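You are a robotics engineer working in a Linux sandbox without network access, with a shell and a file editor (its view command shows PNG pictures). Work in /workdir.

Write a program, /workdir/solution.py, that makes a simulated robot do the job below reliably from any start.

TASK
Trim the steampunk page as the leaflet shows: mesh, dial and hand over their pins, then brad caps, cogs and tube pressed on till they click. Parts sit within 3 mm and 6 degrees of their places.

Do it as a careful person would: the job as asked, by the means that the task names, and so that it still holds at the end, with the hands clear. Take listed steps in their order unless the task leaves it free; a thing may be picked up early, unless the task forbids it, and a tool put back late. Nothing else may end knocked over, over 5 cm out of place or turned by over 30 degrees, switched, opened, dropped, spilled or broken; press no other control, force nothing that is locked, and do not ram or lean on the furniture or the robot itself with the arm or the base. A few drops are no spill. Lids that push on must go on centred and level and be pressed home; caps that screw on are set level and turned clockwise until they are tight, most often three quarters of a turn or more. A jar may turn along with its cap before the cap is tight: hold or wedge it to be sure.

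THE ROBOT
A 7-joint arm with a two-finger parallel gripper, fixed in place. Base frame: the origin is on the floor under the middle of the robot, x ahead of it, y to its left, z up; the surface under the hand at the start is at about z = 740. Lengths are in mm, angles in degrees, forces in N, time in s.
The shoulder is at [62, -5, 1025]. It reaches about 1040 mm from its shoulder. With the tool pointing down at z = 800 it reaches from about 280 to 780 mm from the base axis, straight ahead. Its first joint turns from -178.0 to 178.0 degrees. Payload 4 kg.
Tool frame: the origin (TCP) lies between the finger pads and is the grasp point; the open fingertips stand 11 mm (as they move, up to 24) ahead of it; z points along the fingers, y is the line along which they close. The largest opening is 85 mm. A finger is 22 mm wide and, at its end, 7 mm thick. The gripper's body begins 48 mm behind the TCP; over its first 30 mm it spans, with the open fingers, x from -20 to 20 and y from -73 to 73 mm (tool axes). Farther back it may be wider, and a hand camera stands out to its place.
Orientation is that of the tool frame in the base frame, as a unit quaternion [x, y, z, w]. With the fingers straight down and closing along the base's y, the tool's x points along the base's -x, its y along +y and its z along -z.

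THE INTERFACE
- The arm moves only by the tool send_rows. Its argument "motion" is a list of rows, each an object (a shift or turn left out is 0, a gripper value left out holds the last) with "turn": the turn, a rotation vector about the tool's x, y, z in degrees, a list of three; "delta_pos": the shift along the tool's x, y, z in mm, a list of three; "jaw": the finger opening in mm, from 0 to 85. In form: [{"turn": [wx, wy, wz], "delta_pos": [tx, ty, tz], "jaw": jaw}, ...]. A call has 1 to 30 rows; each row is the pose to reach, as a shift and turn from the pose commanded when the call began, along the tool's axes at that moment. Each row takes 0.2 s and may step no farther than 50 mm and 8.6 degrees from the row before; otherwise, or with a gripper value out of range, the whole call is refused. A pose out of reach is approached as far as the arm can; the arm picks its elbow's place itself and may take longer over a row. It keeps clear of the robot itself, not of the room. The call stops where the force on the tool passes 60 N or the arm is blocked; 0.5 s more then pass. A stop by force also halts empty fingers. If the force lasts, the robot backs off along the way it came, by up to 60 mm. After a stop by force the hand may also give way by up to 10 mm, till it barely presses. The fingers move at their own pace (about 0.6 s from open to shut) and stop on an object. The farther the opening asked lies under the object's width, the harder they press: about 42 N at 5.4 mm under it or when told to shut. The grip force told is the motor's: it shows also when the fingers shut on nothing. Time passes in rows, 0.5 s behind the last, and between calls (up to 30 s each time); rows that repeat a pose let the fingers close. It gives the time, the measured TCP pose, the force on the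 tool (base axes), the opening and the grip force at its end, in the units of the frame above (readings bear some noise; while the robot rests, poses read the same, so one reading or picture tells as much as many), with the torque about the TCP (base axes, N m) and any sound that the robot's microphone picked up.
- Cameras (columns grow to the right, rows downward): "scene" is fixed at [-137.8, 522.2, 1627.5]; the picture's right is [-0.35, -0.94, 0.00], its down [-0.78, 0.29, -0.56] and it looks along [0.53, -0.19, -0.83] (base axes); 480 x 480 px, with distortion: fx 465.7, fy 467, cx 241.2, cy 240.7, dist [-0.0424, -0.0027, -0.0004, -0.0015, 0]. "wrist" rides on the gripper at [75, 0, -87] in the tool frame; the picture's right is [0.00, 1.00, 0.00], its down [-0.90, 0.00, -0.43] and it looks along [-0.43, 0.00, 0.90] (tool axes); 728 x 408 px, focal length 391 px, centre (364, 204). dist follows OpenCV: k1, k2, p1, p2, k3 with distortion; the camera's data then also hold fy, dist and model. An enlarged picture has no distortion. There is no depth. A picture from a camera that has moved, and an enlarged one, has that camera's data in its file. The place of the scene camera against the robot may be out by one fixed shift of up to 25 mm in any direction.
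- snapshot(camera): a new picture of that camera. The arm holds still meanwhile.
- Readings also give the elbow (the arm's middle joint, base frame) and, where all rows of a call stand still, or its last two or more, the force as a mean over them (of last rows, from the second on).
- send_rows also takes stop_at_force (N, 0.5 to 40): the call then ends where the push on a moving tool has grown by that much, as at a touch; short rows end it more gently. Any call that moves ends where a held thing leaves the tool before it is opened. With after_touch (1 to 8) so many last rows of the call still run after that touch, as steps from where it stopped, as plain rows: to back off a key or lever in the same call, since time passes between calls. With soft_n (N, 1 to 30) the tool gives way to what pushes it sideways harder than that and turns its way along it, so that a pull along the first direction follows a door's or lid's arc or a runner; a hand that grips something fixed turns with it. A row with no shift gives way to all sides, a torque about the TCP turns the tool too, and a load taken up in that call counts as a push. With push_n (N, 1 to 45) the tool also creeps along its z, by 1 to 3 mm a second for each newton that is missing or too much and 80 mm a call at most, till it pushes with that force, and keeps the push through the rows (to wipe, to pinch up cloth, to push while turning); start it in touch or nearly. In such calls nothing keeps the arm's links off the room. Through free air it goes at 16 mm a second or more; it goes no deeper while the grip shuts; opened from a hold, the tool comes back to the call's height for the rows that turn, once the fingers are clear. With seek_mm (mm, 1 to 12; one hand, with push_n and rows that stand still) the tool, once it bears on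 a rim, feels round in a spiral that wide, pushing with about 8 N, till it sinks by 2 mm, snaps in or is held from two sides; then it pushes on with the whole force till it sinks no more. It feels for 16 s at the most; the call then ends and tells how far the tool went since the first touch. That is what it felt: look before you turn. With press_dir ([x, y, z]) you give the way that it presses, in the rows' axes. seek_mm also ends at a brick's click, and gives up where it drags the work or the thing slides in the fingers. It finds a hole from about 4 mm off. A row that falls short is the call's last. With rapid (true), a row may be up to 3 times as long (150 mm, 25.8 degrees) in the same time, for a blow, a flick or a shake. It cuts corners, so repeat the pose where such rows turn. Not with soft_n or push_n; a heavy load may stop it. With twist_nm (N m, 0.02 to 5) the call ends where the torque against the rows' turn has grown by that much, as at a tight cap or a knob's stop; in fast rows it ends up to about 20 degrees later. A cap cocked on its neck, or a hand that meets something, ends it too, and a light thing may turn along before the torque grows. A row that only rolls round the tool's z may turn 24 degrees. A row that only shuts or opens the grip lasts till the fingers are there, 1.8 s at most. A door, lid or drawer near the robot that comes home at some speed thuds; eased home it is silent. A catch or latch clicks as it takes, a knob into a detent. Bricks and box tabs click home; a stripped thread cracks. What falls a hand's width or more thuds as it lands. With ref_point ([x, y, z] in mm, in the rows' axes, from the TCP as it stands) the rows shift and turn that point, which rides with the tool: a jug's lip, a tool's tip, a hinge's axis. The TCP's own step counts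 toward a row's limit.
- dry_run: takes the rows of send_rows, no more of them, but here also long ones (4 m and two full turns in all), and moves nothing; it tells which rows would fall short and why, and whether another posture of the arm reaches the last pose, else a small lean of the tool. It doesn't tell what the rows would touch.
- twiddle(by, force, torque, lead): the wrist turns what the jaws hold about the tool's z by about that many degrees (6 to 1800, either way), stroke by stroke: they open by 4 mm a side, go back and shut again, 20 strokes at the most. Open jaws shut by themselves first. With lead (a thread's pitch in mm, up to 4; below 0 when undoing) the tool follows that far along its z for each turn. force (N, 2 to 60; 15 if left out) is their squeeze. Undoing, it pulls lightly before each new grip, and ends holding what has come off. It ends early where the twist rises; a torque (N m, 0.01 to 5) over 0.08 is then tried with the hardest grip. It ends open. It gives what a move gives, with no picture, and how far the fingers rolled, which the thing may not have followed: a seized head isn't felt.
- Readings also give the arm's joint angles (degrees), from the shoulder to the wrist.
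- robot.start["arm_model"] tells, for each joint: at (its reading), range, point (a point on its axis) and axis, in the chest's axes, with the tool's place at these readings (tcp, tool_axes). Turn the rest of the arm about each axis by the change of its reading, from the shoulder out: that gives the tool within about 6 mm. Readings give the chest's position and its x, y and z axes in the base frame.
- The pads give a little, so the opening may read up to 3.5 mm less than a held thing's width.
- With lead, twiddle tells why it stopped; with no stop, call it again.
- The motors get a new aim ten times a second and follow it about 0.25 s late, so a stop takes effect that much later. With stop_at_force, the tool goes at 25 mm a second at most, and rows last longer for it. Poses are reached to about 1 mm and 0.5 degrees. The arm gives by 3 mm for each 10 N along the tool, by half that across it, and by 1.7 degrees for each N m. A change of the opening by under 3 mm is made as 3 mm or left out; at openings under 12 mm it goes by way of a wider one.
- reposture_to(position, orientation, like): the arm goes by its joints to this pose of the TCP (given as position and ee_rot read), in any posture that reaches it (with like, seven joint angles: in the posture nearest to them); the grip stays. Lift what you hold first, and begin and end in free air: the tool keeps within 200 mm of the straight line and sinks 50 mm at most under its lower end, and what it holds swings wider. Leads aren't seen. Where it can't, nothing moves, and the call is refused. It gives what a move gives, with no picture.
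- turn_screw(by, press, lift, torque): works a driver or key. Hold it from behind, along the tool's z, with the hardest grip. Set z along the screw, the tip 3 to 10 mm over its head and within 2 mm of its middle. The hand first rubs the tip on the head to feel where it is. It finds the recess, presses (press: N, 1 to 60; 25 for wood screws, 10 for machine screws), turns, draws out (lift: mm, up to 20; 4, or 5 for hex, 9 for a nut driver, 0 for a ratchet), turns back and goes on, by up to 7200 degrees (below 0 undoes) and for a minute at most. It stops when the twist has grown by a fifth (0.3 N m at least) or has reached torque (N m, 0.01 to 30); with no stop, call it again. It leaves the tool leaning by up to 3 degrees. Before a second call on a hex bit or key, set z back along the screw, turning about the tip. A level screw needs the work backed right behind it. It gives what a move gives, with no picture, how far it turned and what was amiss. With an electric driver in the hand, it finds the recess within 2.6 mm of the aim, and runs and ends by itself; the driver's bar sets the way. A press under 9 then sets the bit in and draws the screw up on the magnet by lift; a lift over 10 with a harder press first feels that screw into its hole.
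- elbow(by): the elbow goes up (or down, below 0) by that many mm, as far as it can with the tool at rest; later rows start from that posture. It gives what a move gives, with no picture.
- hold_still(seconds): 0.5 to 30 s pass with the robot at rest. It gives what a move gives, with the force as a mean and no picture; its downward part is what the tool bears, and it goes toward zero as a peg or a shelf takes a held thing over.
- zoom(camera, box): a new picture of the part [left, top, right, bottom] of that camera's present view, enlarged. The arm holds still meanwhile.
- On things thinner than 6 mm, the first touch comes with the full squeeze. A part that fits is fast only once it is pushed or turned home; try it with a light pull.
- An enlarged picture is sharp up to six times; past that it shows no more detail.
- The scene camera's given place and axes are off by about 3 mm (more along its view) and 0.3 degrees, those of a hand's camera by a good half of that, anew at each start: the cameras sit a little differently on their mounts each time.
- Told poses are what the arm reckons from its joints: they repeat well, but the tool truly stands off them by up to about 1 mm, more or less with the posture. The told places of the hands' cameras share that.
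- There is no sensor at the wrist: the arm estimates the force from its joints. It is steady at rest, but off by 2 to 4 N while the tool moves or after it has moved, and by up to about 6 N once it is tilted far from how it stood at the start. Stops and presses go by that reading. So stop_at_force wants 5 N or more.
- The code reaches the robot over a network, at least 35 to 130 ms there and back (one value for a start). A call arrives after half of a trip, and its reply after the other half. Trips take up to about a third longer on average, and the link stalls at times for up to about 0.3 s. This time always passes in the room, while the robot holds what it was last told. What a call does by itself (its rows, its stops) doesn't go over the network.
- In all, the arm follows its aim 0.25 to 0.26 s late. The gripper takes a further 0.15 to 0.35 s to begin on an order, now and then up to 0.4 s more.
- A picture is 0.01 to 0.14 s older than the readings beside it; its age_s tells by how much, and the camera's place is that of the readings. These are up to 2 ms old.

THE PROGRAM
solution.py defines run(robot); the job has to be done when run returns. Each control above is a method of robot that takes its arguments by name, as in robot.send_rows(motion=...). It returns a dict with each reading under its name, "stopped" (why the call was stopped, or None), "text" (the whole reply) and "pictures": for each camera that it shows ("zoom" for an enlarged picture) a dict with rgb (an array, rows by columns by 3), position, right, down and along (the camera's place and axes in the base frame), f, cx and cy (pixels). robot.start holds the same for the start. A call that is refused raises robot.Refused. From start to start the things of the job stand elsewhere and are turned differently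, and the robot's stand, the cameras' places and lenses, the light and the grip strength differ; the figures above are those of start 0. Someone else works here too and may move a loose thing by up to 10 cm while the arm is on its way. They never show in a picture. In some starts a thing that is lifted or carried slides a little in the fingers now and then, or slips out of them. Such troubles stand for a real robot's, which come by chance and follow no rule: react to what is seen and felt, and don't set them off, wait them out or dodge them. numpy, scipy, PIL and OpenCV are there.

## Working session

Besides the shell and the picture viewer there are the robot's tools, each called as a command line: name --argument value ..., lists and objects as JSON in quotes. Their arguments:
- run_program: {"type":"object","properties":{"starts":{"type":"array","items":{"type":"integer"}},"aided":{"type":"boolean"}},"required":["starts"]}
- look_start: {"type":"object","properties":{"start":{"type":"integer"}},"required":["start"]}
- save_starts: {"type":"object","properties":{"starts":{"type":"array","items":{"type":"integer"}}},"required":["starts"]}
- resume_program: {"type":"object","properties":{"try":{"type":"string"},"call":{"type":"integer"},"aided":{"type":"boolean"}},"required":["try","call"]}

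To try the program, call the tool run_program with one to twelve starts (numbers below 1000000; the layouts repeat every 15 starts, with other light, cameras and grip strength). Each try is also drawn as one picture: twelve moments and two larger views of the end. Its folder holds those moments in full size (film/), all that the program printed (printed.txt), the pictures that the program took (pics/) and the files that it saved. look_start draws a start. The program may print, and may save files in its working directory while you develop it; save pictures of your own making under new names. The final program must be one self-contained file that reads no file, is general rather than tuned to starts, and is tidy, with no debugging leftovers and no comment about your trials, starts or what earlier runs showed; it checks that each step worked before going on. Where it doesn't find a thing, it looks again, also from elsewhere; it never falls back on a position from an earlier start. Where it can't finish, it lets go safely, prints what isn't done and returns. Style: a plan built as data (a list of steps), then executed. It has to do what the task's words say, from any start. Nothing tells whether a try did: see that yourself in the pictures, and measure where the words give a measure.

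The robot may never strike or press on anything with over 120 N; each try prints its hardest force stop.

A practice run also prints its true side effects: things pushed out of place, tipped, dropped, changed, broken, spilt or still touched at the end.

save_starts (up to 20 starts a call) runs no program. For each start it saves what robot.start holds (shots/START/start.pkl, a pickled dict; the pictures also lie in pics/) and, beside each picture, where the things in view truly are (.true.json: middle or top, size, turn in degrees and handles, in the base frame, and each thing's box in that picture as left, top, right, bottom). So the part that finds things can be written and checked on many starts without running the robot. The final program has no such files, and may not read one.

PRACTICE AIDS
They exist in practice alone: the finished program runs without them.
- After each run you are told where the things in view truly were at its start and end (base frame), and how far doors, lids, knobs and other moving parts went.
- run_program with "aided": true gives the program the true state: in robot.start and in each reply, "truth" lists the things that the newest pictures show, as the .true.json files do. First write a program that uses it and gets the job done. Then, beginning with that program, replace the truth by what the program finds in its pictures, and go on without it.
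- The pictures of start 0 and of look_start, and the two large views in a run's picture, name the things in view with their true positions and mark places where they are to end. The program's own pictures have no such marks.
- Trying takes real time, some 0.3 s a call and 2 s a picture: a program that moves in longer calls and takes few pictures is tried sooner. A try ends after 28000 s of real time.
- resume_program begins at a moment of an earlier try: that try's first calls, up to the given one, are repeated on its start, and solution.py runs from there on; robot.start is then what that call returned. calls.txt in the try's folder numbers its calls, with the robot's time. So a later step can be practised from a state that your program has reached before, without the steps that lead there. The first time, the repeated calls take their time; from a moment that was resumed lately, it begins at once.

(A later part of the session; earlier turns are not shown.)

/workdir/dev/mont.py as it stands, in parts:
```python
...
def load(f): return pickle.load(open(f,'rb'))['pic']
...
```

View /workdir/pics/m0.png

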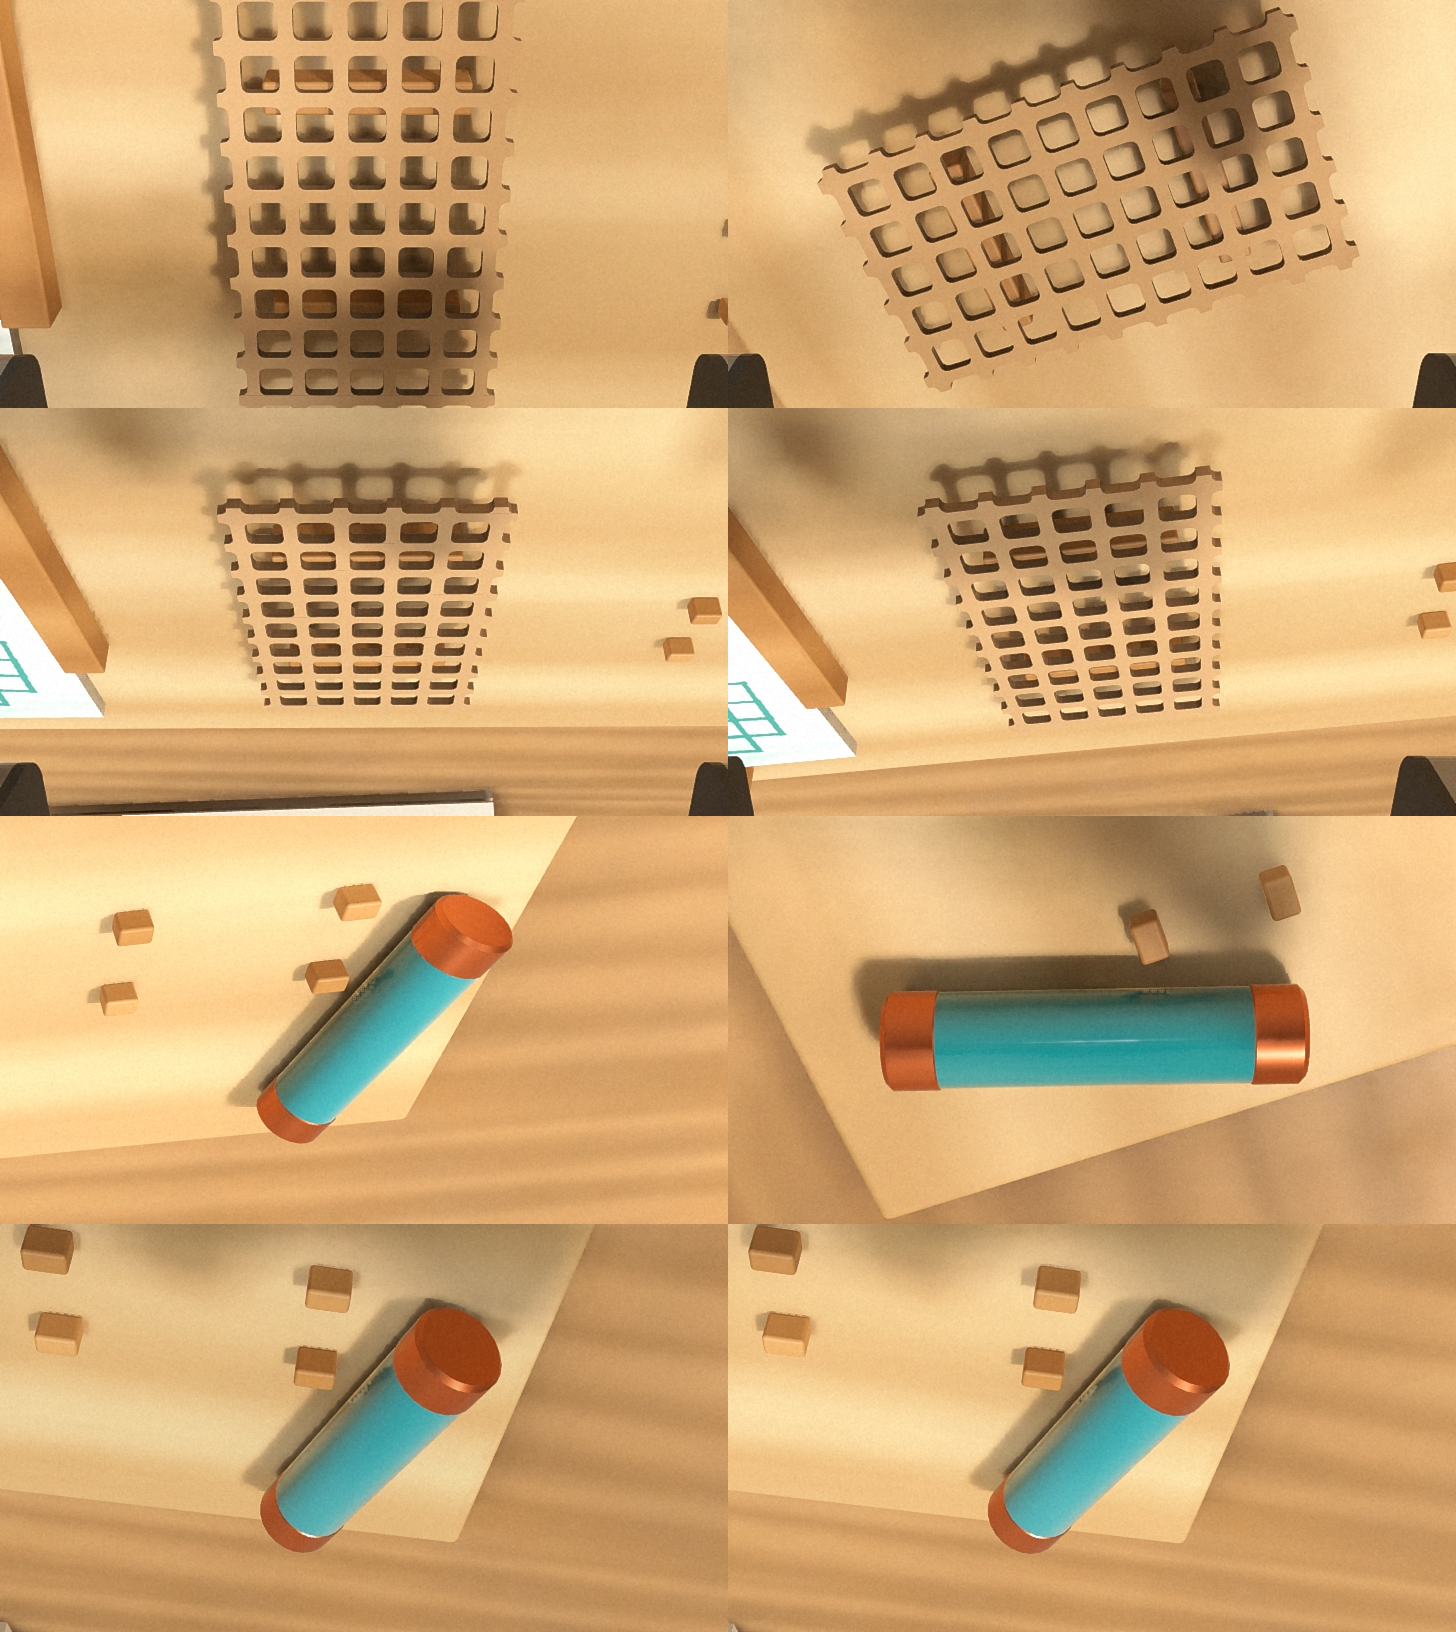

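View /workdir/pics/m1.png

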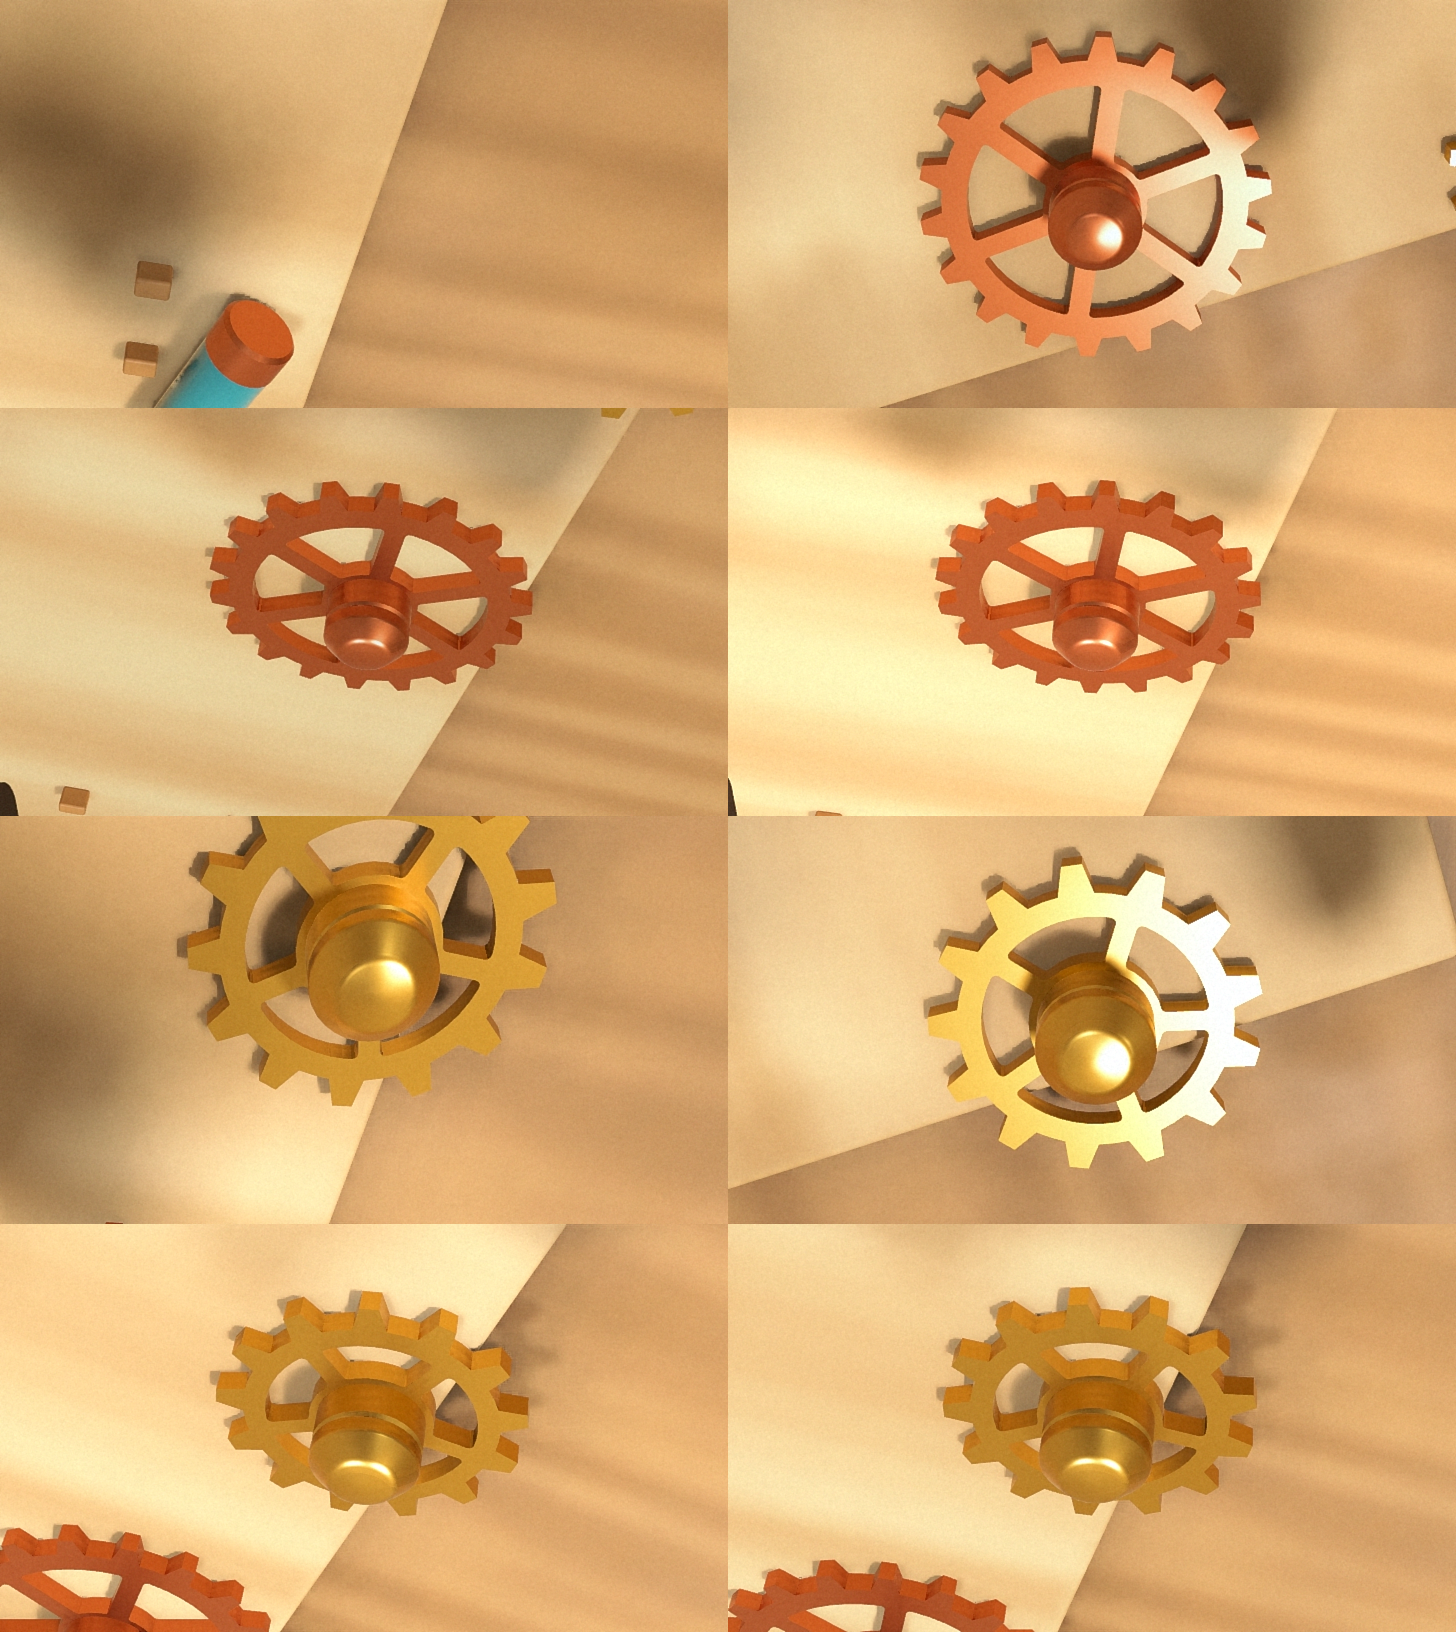

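View /workdir/pics/m2.png

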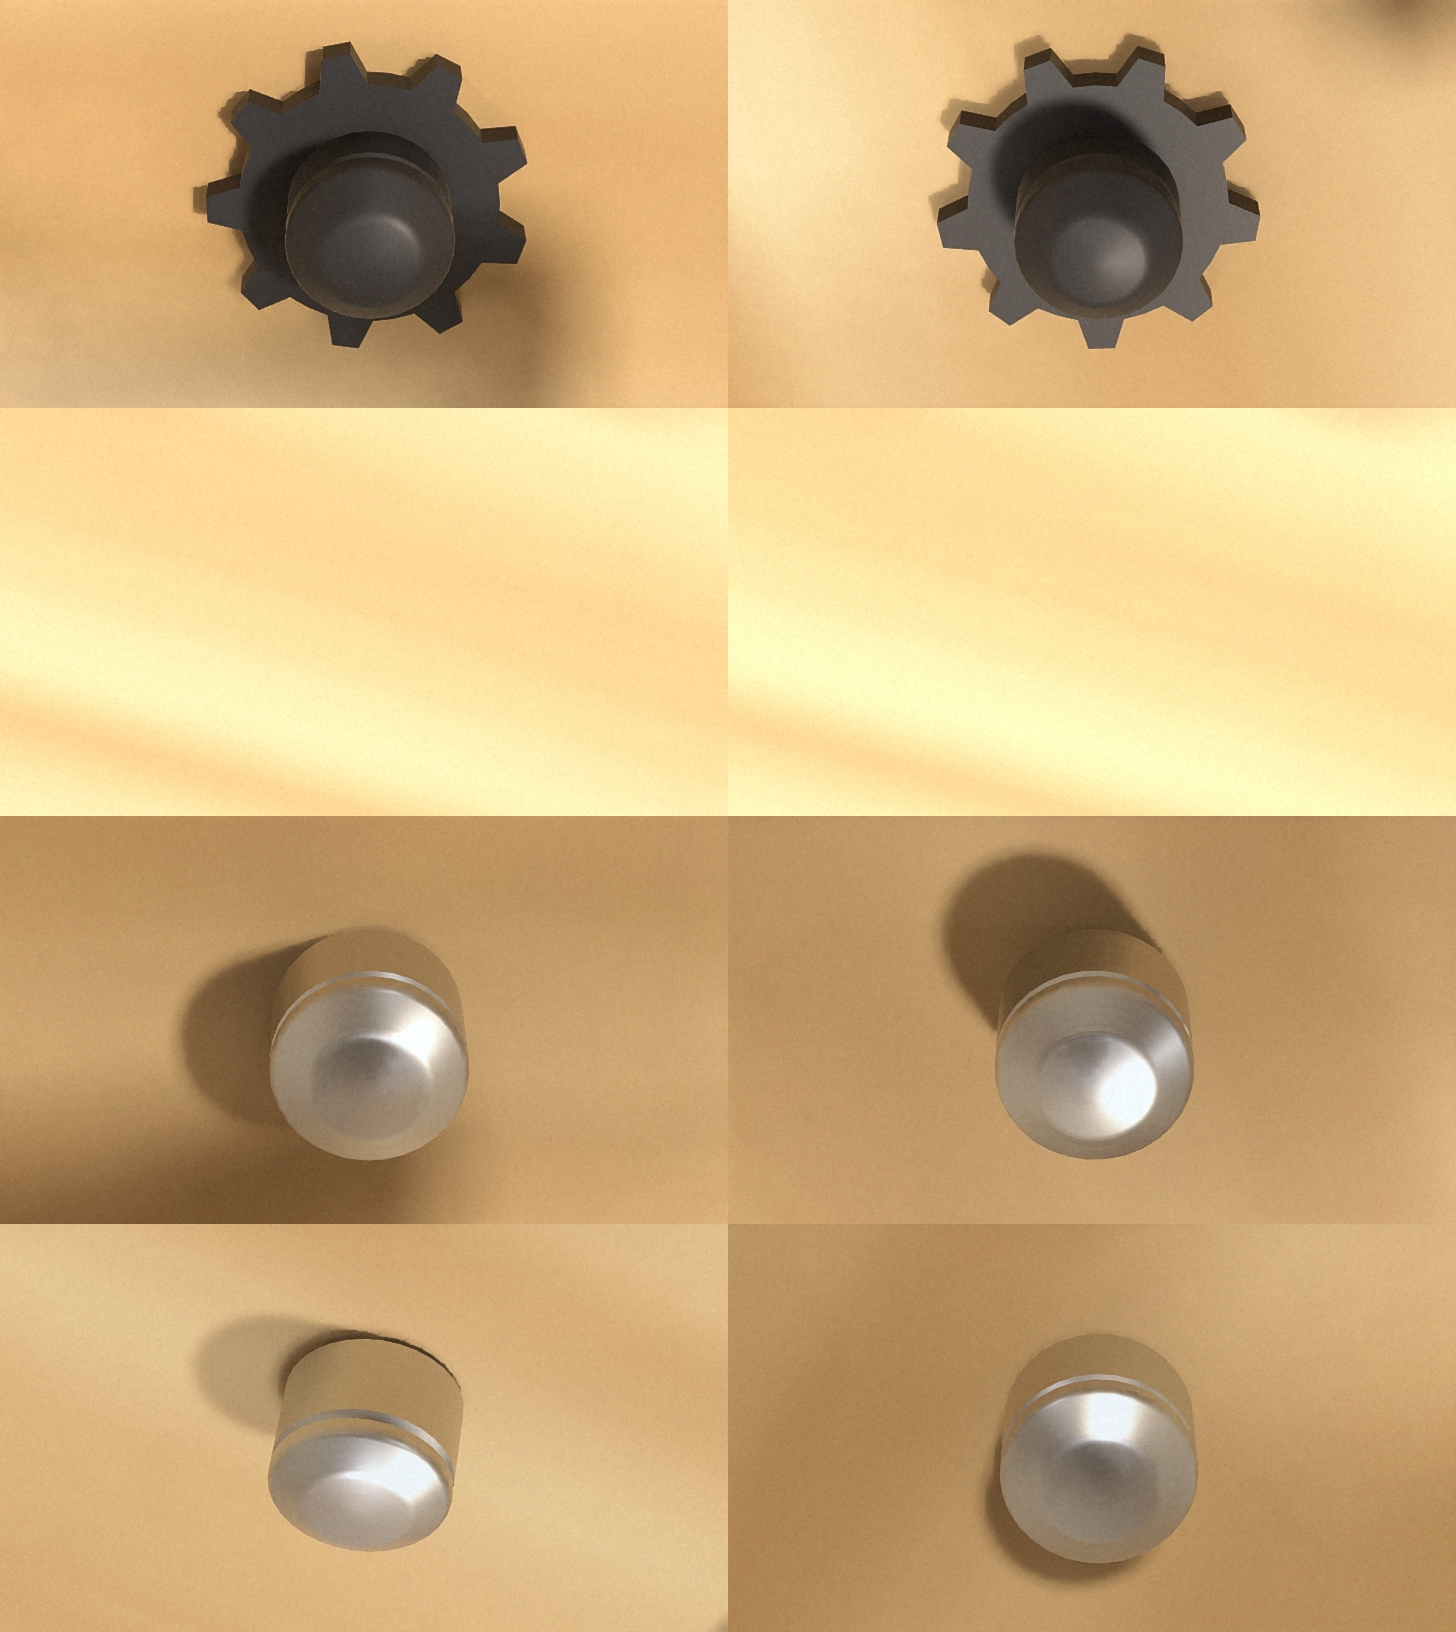

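View /workdir/pics/m3.png

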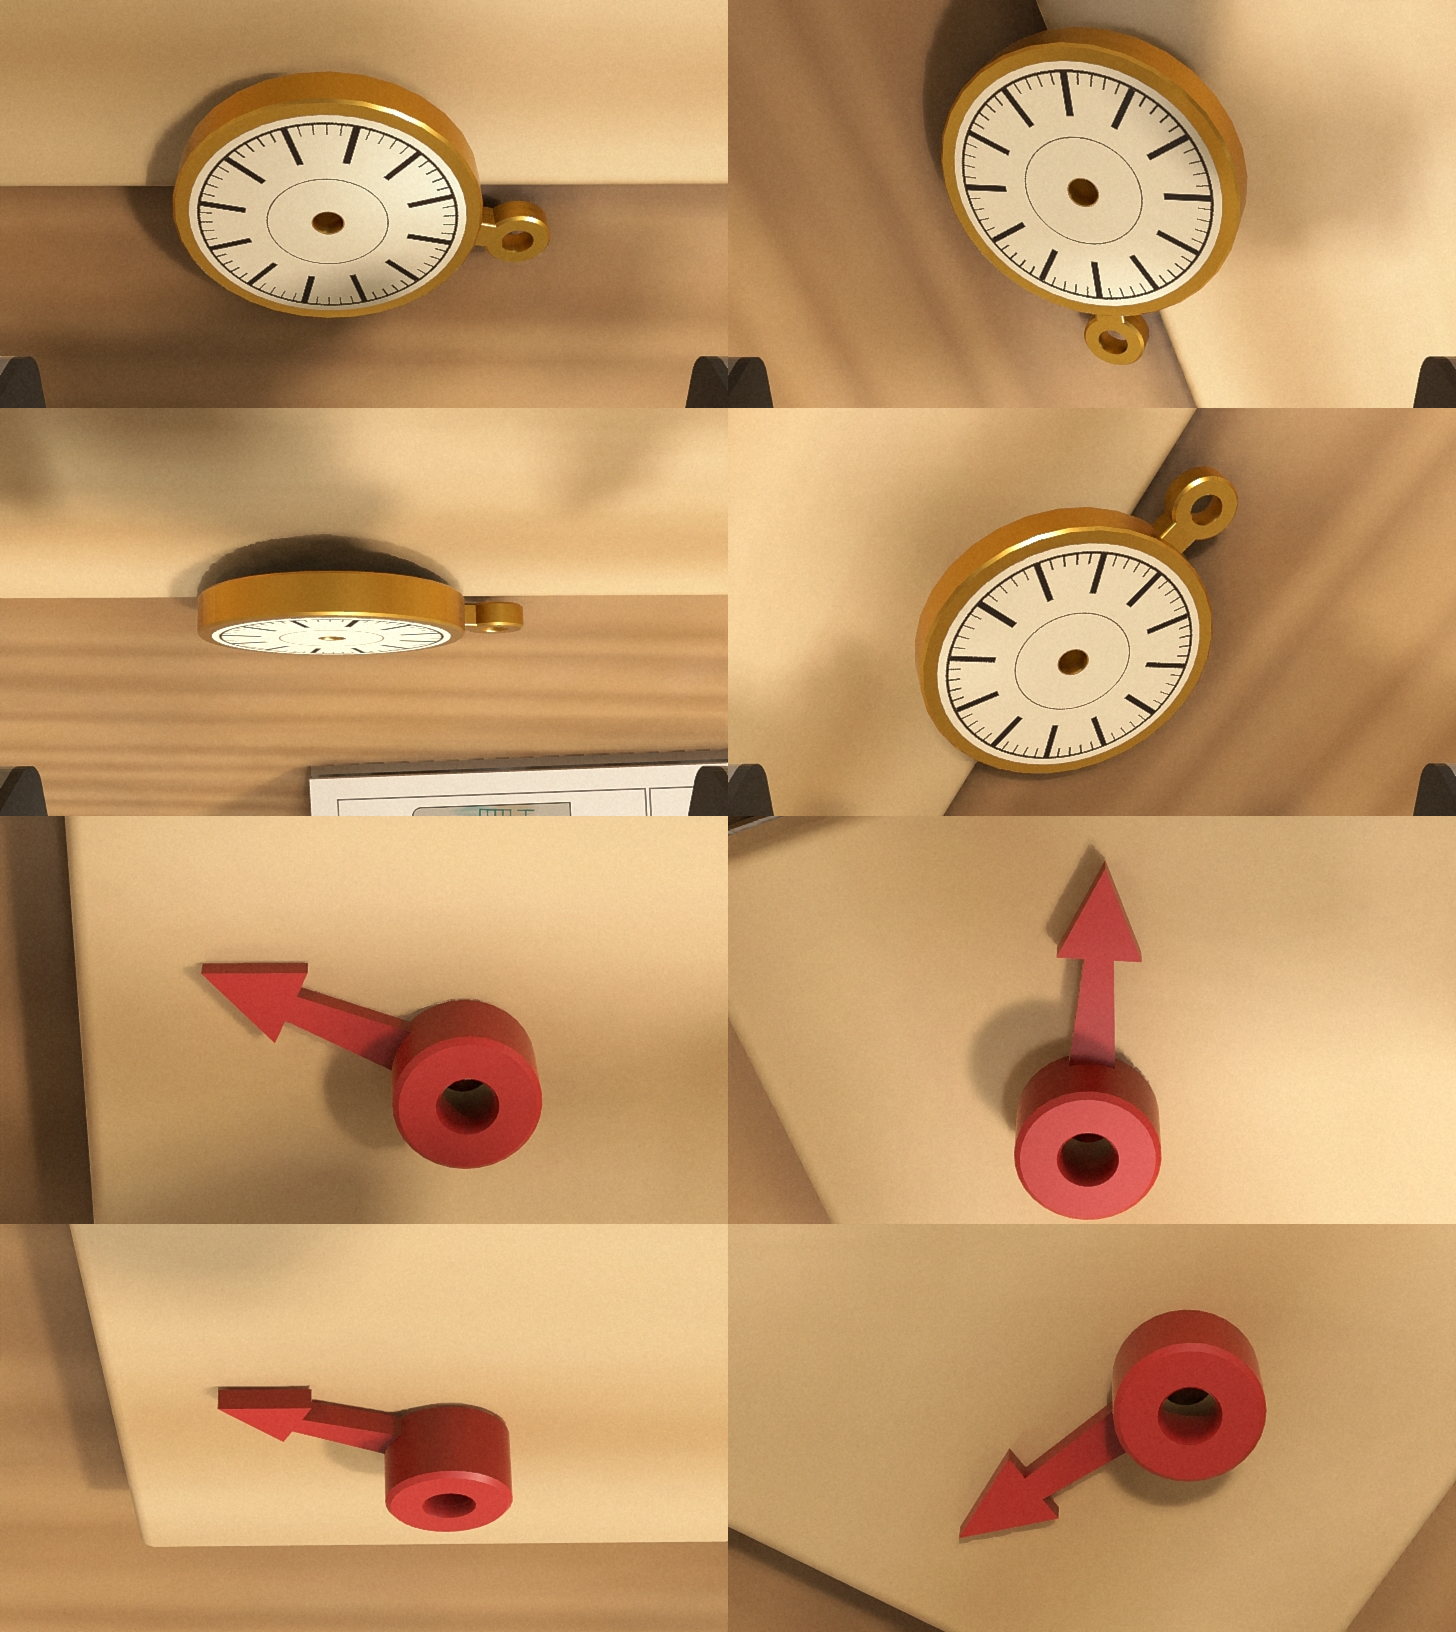

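View /workdir/pics/m4.png

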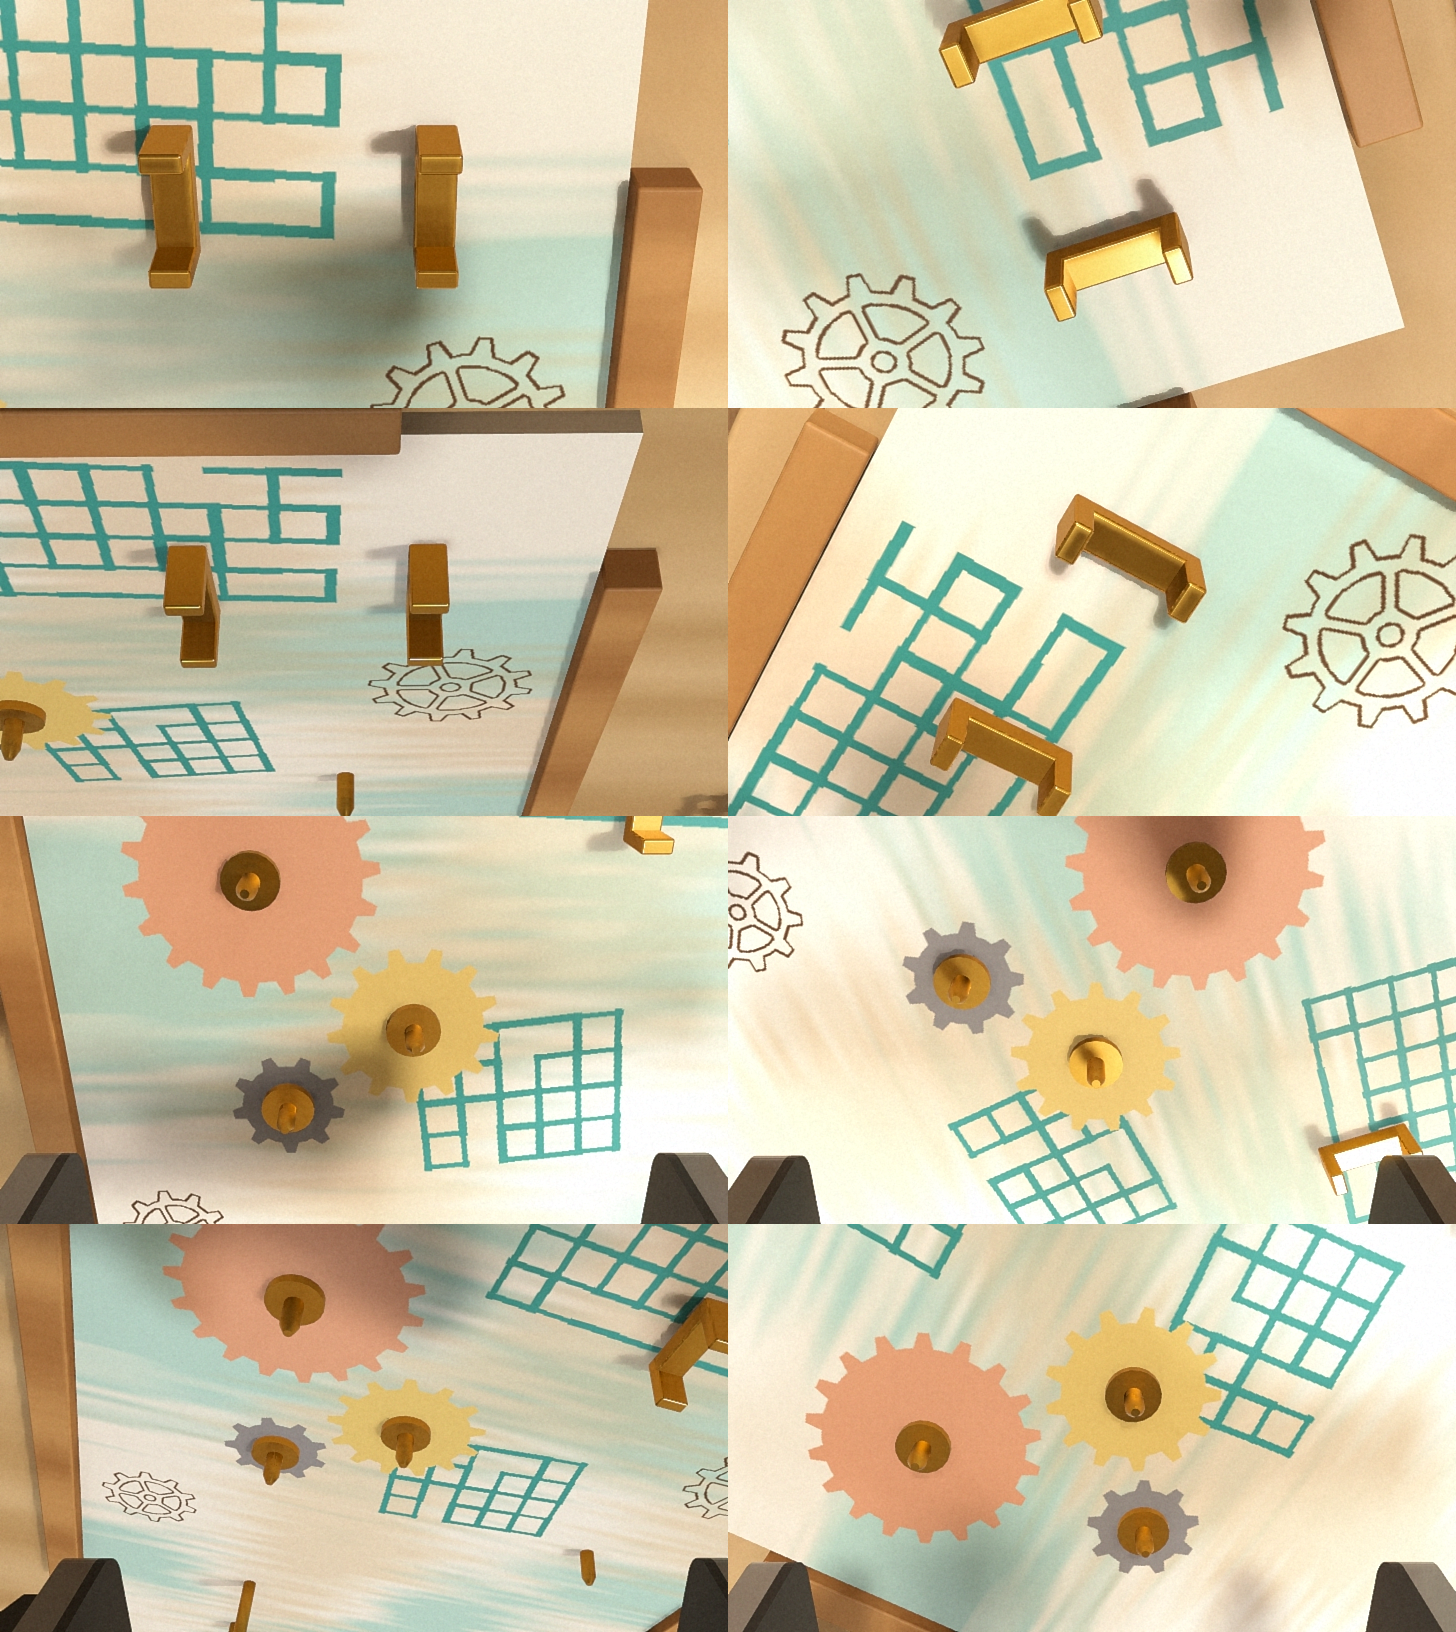

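View /workdir/pics/m5.png

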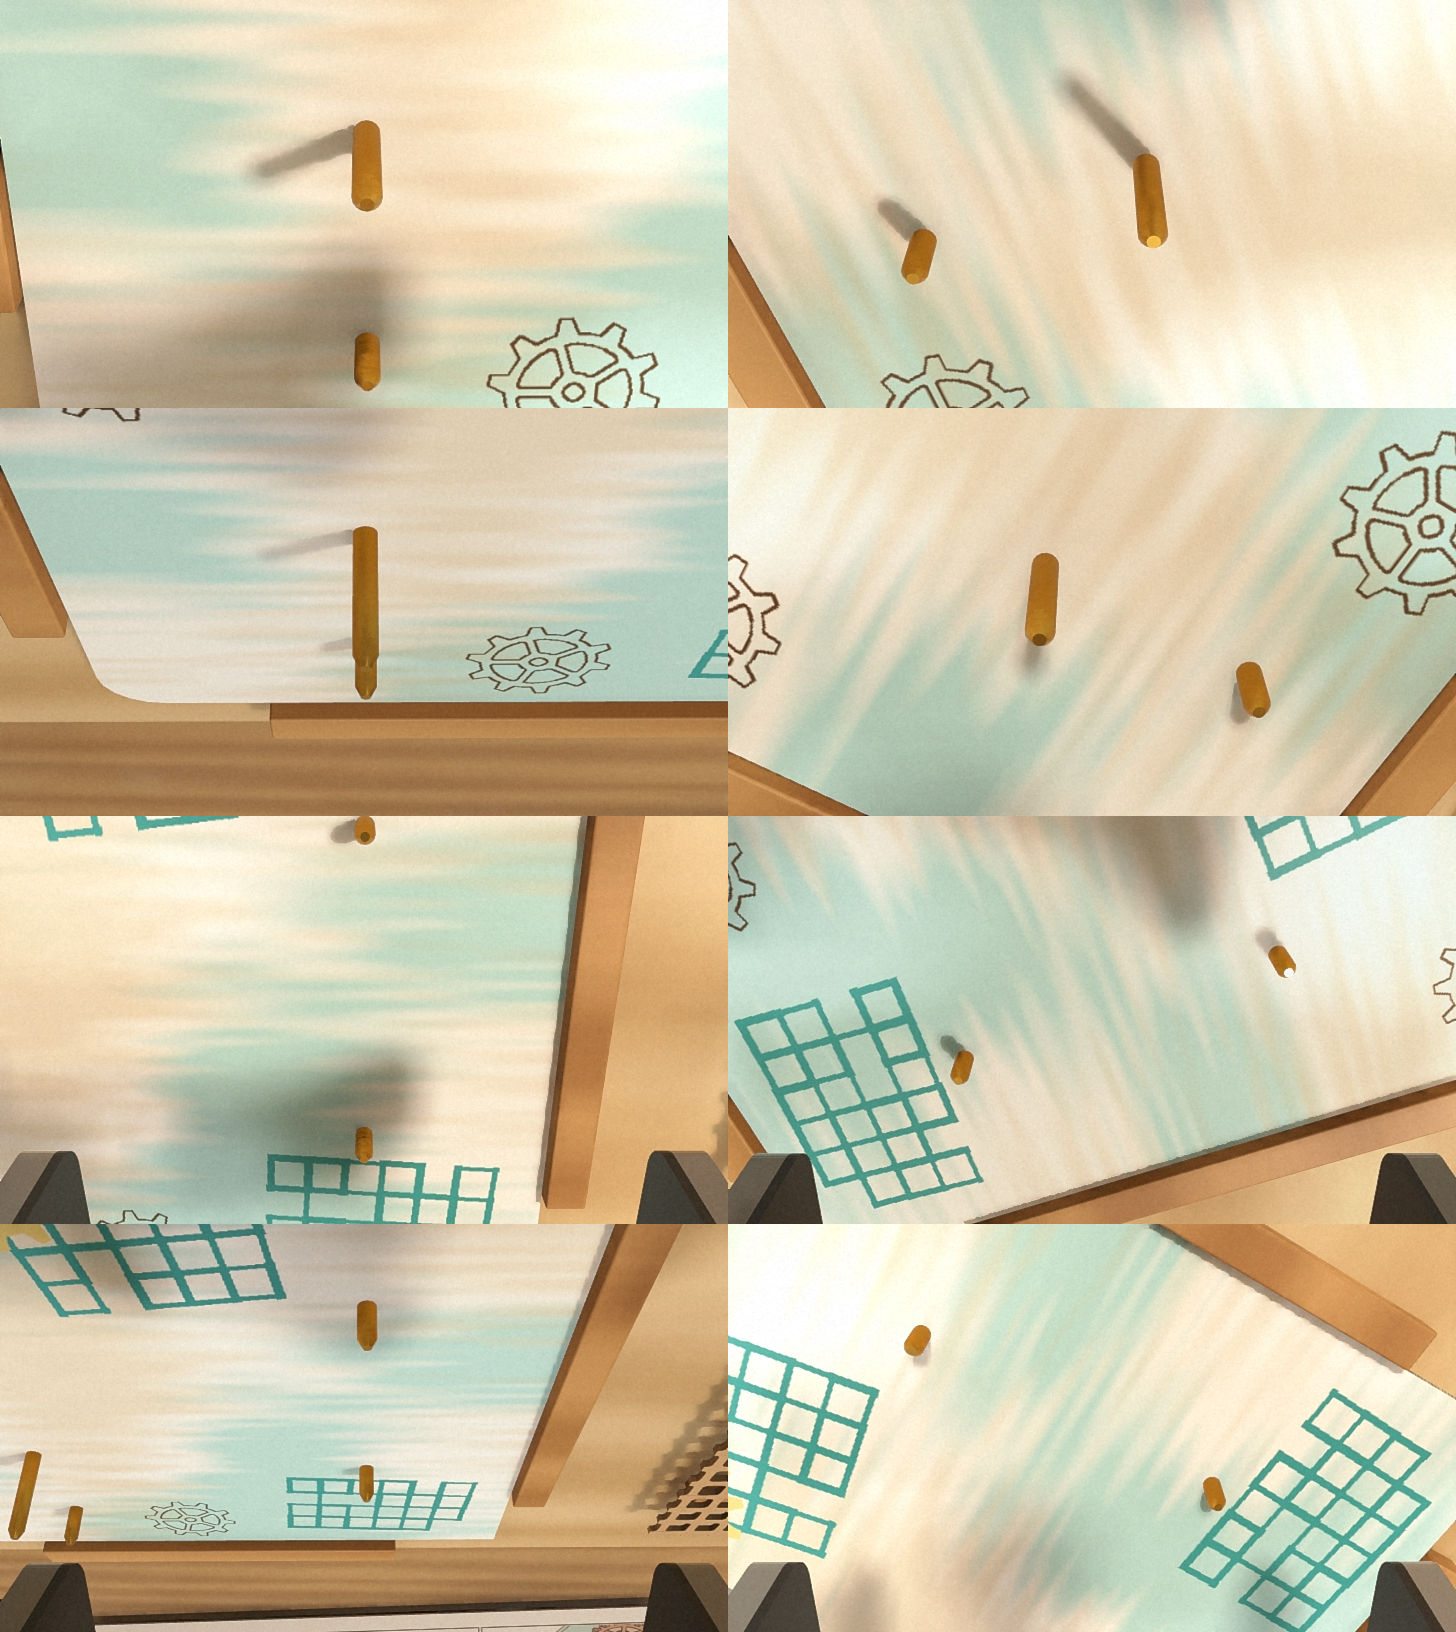

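```bash
cd /workdir; cat > dev/kin.py <<'EOF'
class Kinematics:
    """The arm's geometry: where the tool is for given joints, and good joints for a pose."""

    def __init__(self, start):
        m = start['arm_model']
        axes, origin = np.array(start['chest axes'], float).T, np.array(start['chest position'], float)
        self.q0 = np.radians(m['at'])
        self.limit = np.radians(m['range'])
        self.point = np.array(m['point']) @ axes.T + origin
        self.axis = np.array(m['axis']) @ axes.T
        self.axis /= np.linalg.norm(self.axis, axis=1)[:, None]
        self.tool = pose(Rot.from_quat(start['ee_rot']).as_matrix(), start['position'])

    def forward(self, q):
        """Tool pose, and the points and axes of the joints."""
        turns = Rot.from_rotvec(self.axis * (q - self.q0)[:, None]).as_matrix()
        R, t = np.eye(3), np.zeros(3)
        points, axes = np.empty((7, 3)), np.empty((7, 3))
        for i in range(7):
            points[i], axes[i] = R @ self.point[i] + t, R @ self.axis[i]
            R = R @ turns[i]
            t = points[i] - R @ self.point[i]
        return pose(R, t) @ self.tool, points, axes

    def solve(self, T, q, margin=4.0, tidy=0.0):
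        """Joints near q for the pose T, or None. tidy pulls the elbow upright."""
        lo, hi = self.limit[:, 0] + np.radians(margin), self.limit[:, 1] - np.radians(margin)
        lo[3] += np.radians(8)
        q = np.clip(q, lo, hi)
        for k in range(40):
            now, points, axes = self.forward(q)
            err = np.r_[(T[:3, 3] - now[:3, 3]) / 400, Rot.from_matrix(T[:3, :3] @ now[:3, :3].T).as_rotvec()]
            if np.abs(err).max() < 1e-3 and (k > 6 or not tidy):
                return q
            J = np.vstack([np.cross(axes, now[:3, 3] - points).T / 400, axes.T])
            pull = np.zeros(7)
            pull[2] = -tidy * q[2] * (k < 6)
            for _ in range(2):
                step = pull + J.T @ np.linalg.solve(J @ J.T + 1e-4 * np.eye(6), err - J @ pull)
                stuck = ((q <= lo) & (step < 0)) | ((q >= hi) & (step > 0))
                if not stuck.any():
                    break
                J[:, stuck], pull[stuck] = 0, 0
            q = np.clip(q + step * min(1, 0.5 / (np.abs(step).max() + 1e-9)), lo, hi)
        return None

    def posture(self, T):
        """The elbow-up joints for the pose T, or None."""
        wrist = T[:3, 3] - T[:3, 2] * np.linalg.norm(self.tool[:3, 3] - self.point[5]) - self.point[0]
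        q = np.radians([np.degrees(np.arctan2(wrist[1], wrist[0])), 35, 0, 85, 0, 60, 0])
        now = self.forward(q)[0]
        best = None
        rel = now[:3, :3].T @ T[:3, :3]
        roll = np.arctan2(rel[1, 0] - rel[0, 1], rel[0, 0] + rel[1, 1]) * np.sign(self.axis[6] @ self.tool[:3, 2])
        for r in [roll] + ([-np.sign(roll) * 3.0] if abs(roll) > 2.2 else []):
            q[6] = r
            found = self.solve(T, q.copy(), tidy=1.0)
            if found is not None and (best is None or self.strain(found) < self.strain(best)):
                best = found
        return best

    def strain(self, q):
        """How awkward a posture is: elbow swung out, joints near their ends."""
        room = np.degrees(np.minimum(q - self.limit[:, 0], self.limit[:, 1] - q))
        return abs(np.degrees(q[2])) / 30 + np.sum(np.maximum(0, 1 - room / 25) ** 2) * 2
EOF
cat > dev/head.py <<'EOF'
import math, pickle, time
import cv2
import numpy as np
from scipy.spatial.transform import Rotation as Rot


def pose(R=np.eye(3), t=(0, 0, 0)):
    T = np.eye(4)
    T[:3, :3], T[:3, 3] = R, t
    return T


def turn(axis, degrees):
    return Rot.from_euler(axis, degrees, degrees=True).as_matrix()


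def apply(T, points):
    return np.asarray(points, float) @ T[:3, :3].T + T[:3, 3]

def down(yaw, tilt=0):
    return turn('z', yaw) @ turn('y', -tilt) @ np.diag([-1., 1., -1.])
EOF
cat > /tmp/t.py <<'EOF'
exec(open('dev/head.py').read()); exec(open('dev/kin.py').read())
import glob
K=Kinematics(pickle.load(open('shots/10/start.pkl','rb')))
for f in sorted(glob.glob('runs/004_start10/*.pkl'))[::6]:
    rd=pickle.load(open(f,'rb'))['rd']
    T=K.forward(np.radians(rd['joint angles']))[0]
    print(f,(T[:3,3]-rd['position']).round(1), Rot.from_matrix(T[:3,:3].T@Rot.from_quat(rd['ee_rot']).as_matrix()).as_rotvec(degrees=True).round(1))
t=time.time()
for yaw in range(-180,180,30):
    q=K.posture(pose(down(yaw),[460,175,770])); print(yaw, None if q is None else (np.degrees(q).round(), K.strain(q).round(2)))
print(time.time()-t)
for r in (260,280,300,740,760,780,800):
    q=K.posture(pose(down(180),[r,0,770])); print(r, None if q is None else (np.degrees(q).round(), K.strain(q).round(2)))
EOF
python3 /tmp/t.py
```

```text
Traceback (most recent call last):
  File "/tmp/t.py", line 6, in <module>
    T=K.forward(np.radians(rd['joint angles']))[0]
                           ~~^^^^^^^^^^^^^^^^
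KeyError: 'joint angles'
```

```bash
cd /workdir; python3 - <<'EOF'
import pickle
print(pickle.load(open('runs/004_start10/cap0.pkl','rb'))['rd'])
EOF
cat > /tmp/t.py <<'EOF'
exec(open('dev/head.py').read()); exec(open('dev/kin.py').read())
import glob
K=Kinematics(pickle.load(open('shots/10/start.pkl','rb')))
for q,p in [([-41.2, 58.1, -57.3, 86.0, -128.5, -65.1, 43.4],[575.9, -106.4, 814.9]),([-18.3, 33.2, 4.6, 133.3, -141.2, 24.6, -19.4],[521.4, -110.2, 817.9]),([-9.7, 83.4, -98.8, 91.9, -97.1, -98.7, -83.2],[503.8, 224.5, 822.6])]:
    T=K.forward(np.radians(q))[0]
    print((T[:3,3]-p).round(1))
t=time.time()
for yaw in range(-180,180,30):
    q=K.posture(pose(down(yaw),[460,175,770])); print(yaw, None if q is None else (np.degrees(q).round(), K.strain(q).round(2)))
print(time.time()-t)
for r in (260,280,300,740,760,780,800):
    q=K.posture(pose(down(180),[r,0,770])); print(r, None if q is None else (np.degrees(q).round(), K.strain(q).round(2)))
EOF
python3 /tmp/t.py
```

```text
{'stopped': None, 'text': '6.00 times; it has an f, cx and cy of its own', '6.00 times; it has an f, cx and cy of its own': ''}
[-0.1  0.5 -0.4]
[-0.2  0.9 -0.1]
[ 0.5 -0.2  0.1]
-180 (array([ 23.,  40.,  -0., 108.,   0.,  32., -23.]), np.float64(0.0))
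-150 (array([ 23.,  40.,  -0., 108.,   0.,  32.,   7.]), np.float64(0.0))
-120 (array([ 23.,  40.,  -0., 108.,   0.,  32.,  37.]), np.float64(0.0))
-90 (array([ 23.,  40.,  -0., 108.,   0.,  32.,  66.]), np.float64(0.0))
-60 (array([ 23.,  40.,  -0., 108.,   0.,  32.,  96.]), np.float64(0.0))
-30 (array([ 23.,  40.,  -0., 108.,   0.,  32., 127.]), np.float64(0.0))
0 (array([ 23.,  40.,  -0., 108.,   0.,  32., 157.]), np.float64(0.14))
30 (array([  25.,   40.,    2.,  108.,   -3.,   32., -171.]), np.float64(1.48))
60 (array([  23.,   40.,   -0.,  108.,   -0.,   32., -143.]), np.float64(0.0))
90 (array([  23.,   40.,   -0.,  108.,   -0.,   32., -113.]), np.float64(0.0))
120 (array([ 23.,  40.,  -0., 108.,  -0.,  32., -83.]), np.float64(0.0))
150 (array([ 23.,  40.,  -0., 108.,  -0.,  32., -53.]), np.float64(0.0))
0.023048877716064453
260 None
280 None
300 None
740 (array([-0., 67.,  0., 44., -0., 69.,  0.]), np.float64(0.0))
760 (array([-0., 71.,  0., 35., -0., 75.,  0.]), np.float64(0.0))
780 (array([-0., 76.,  0., 22., -0., 82.,  0.]), np.float64(0.09))
800 None
```

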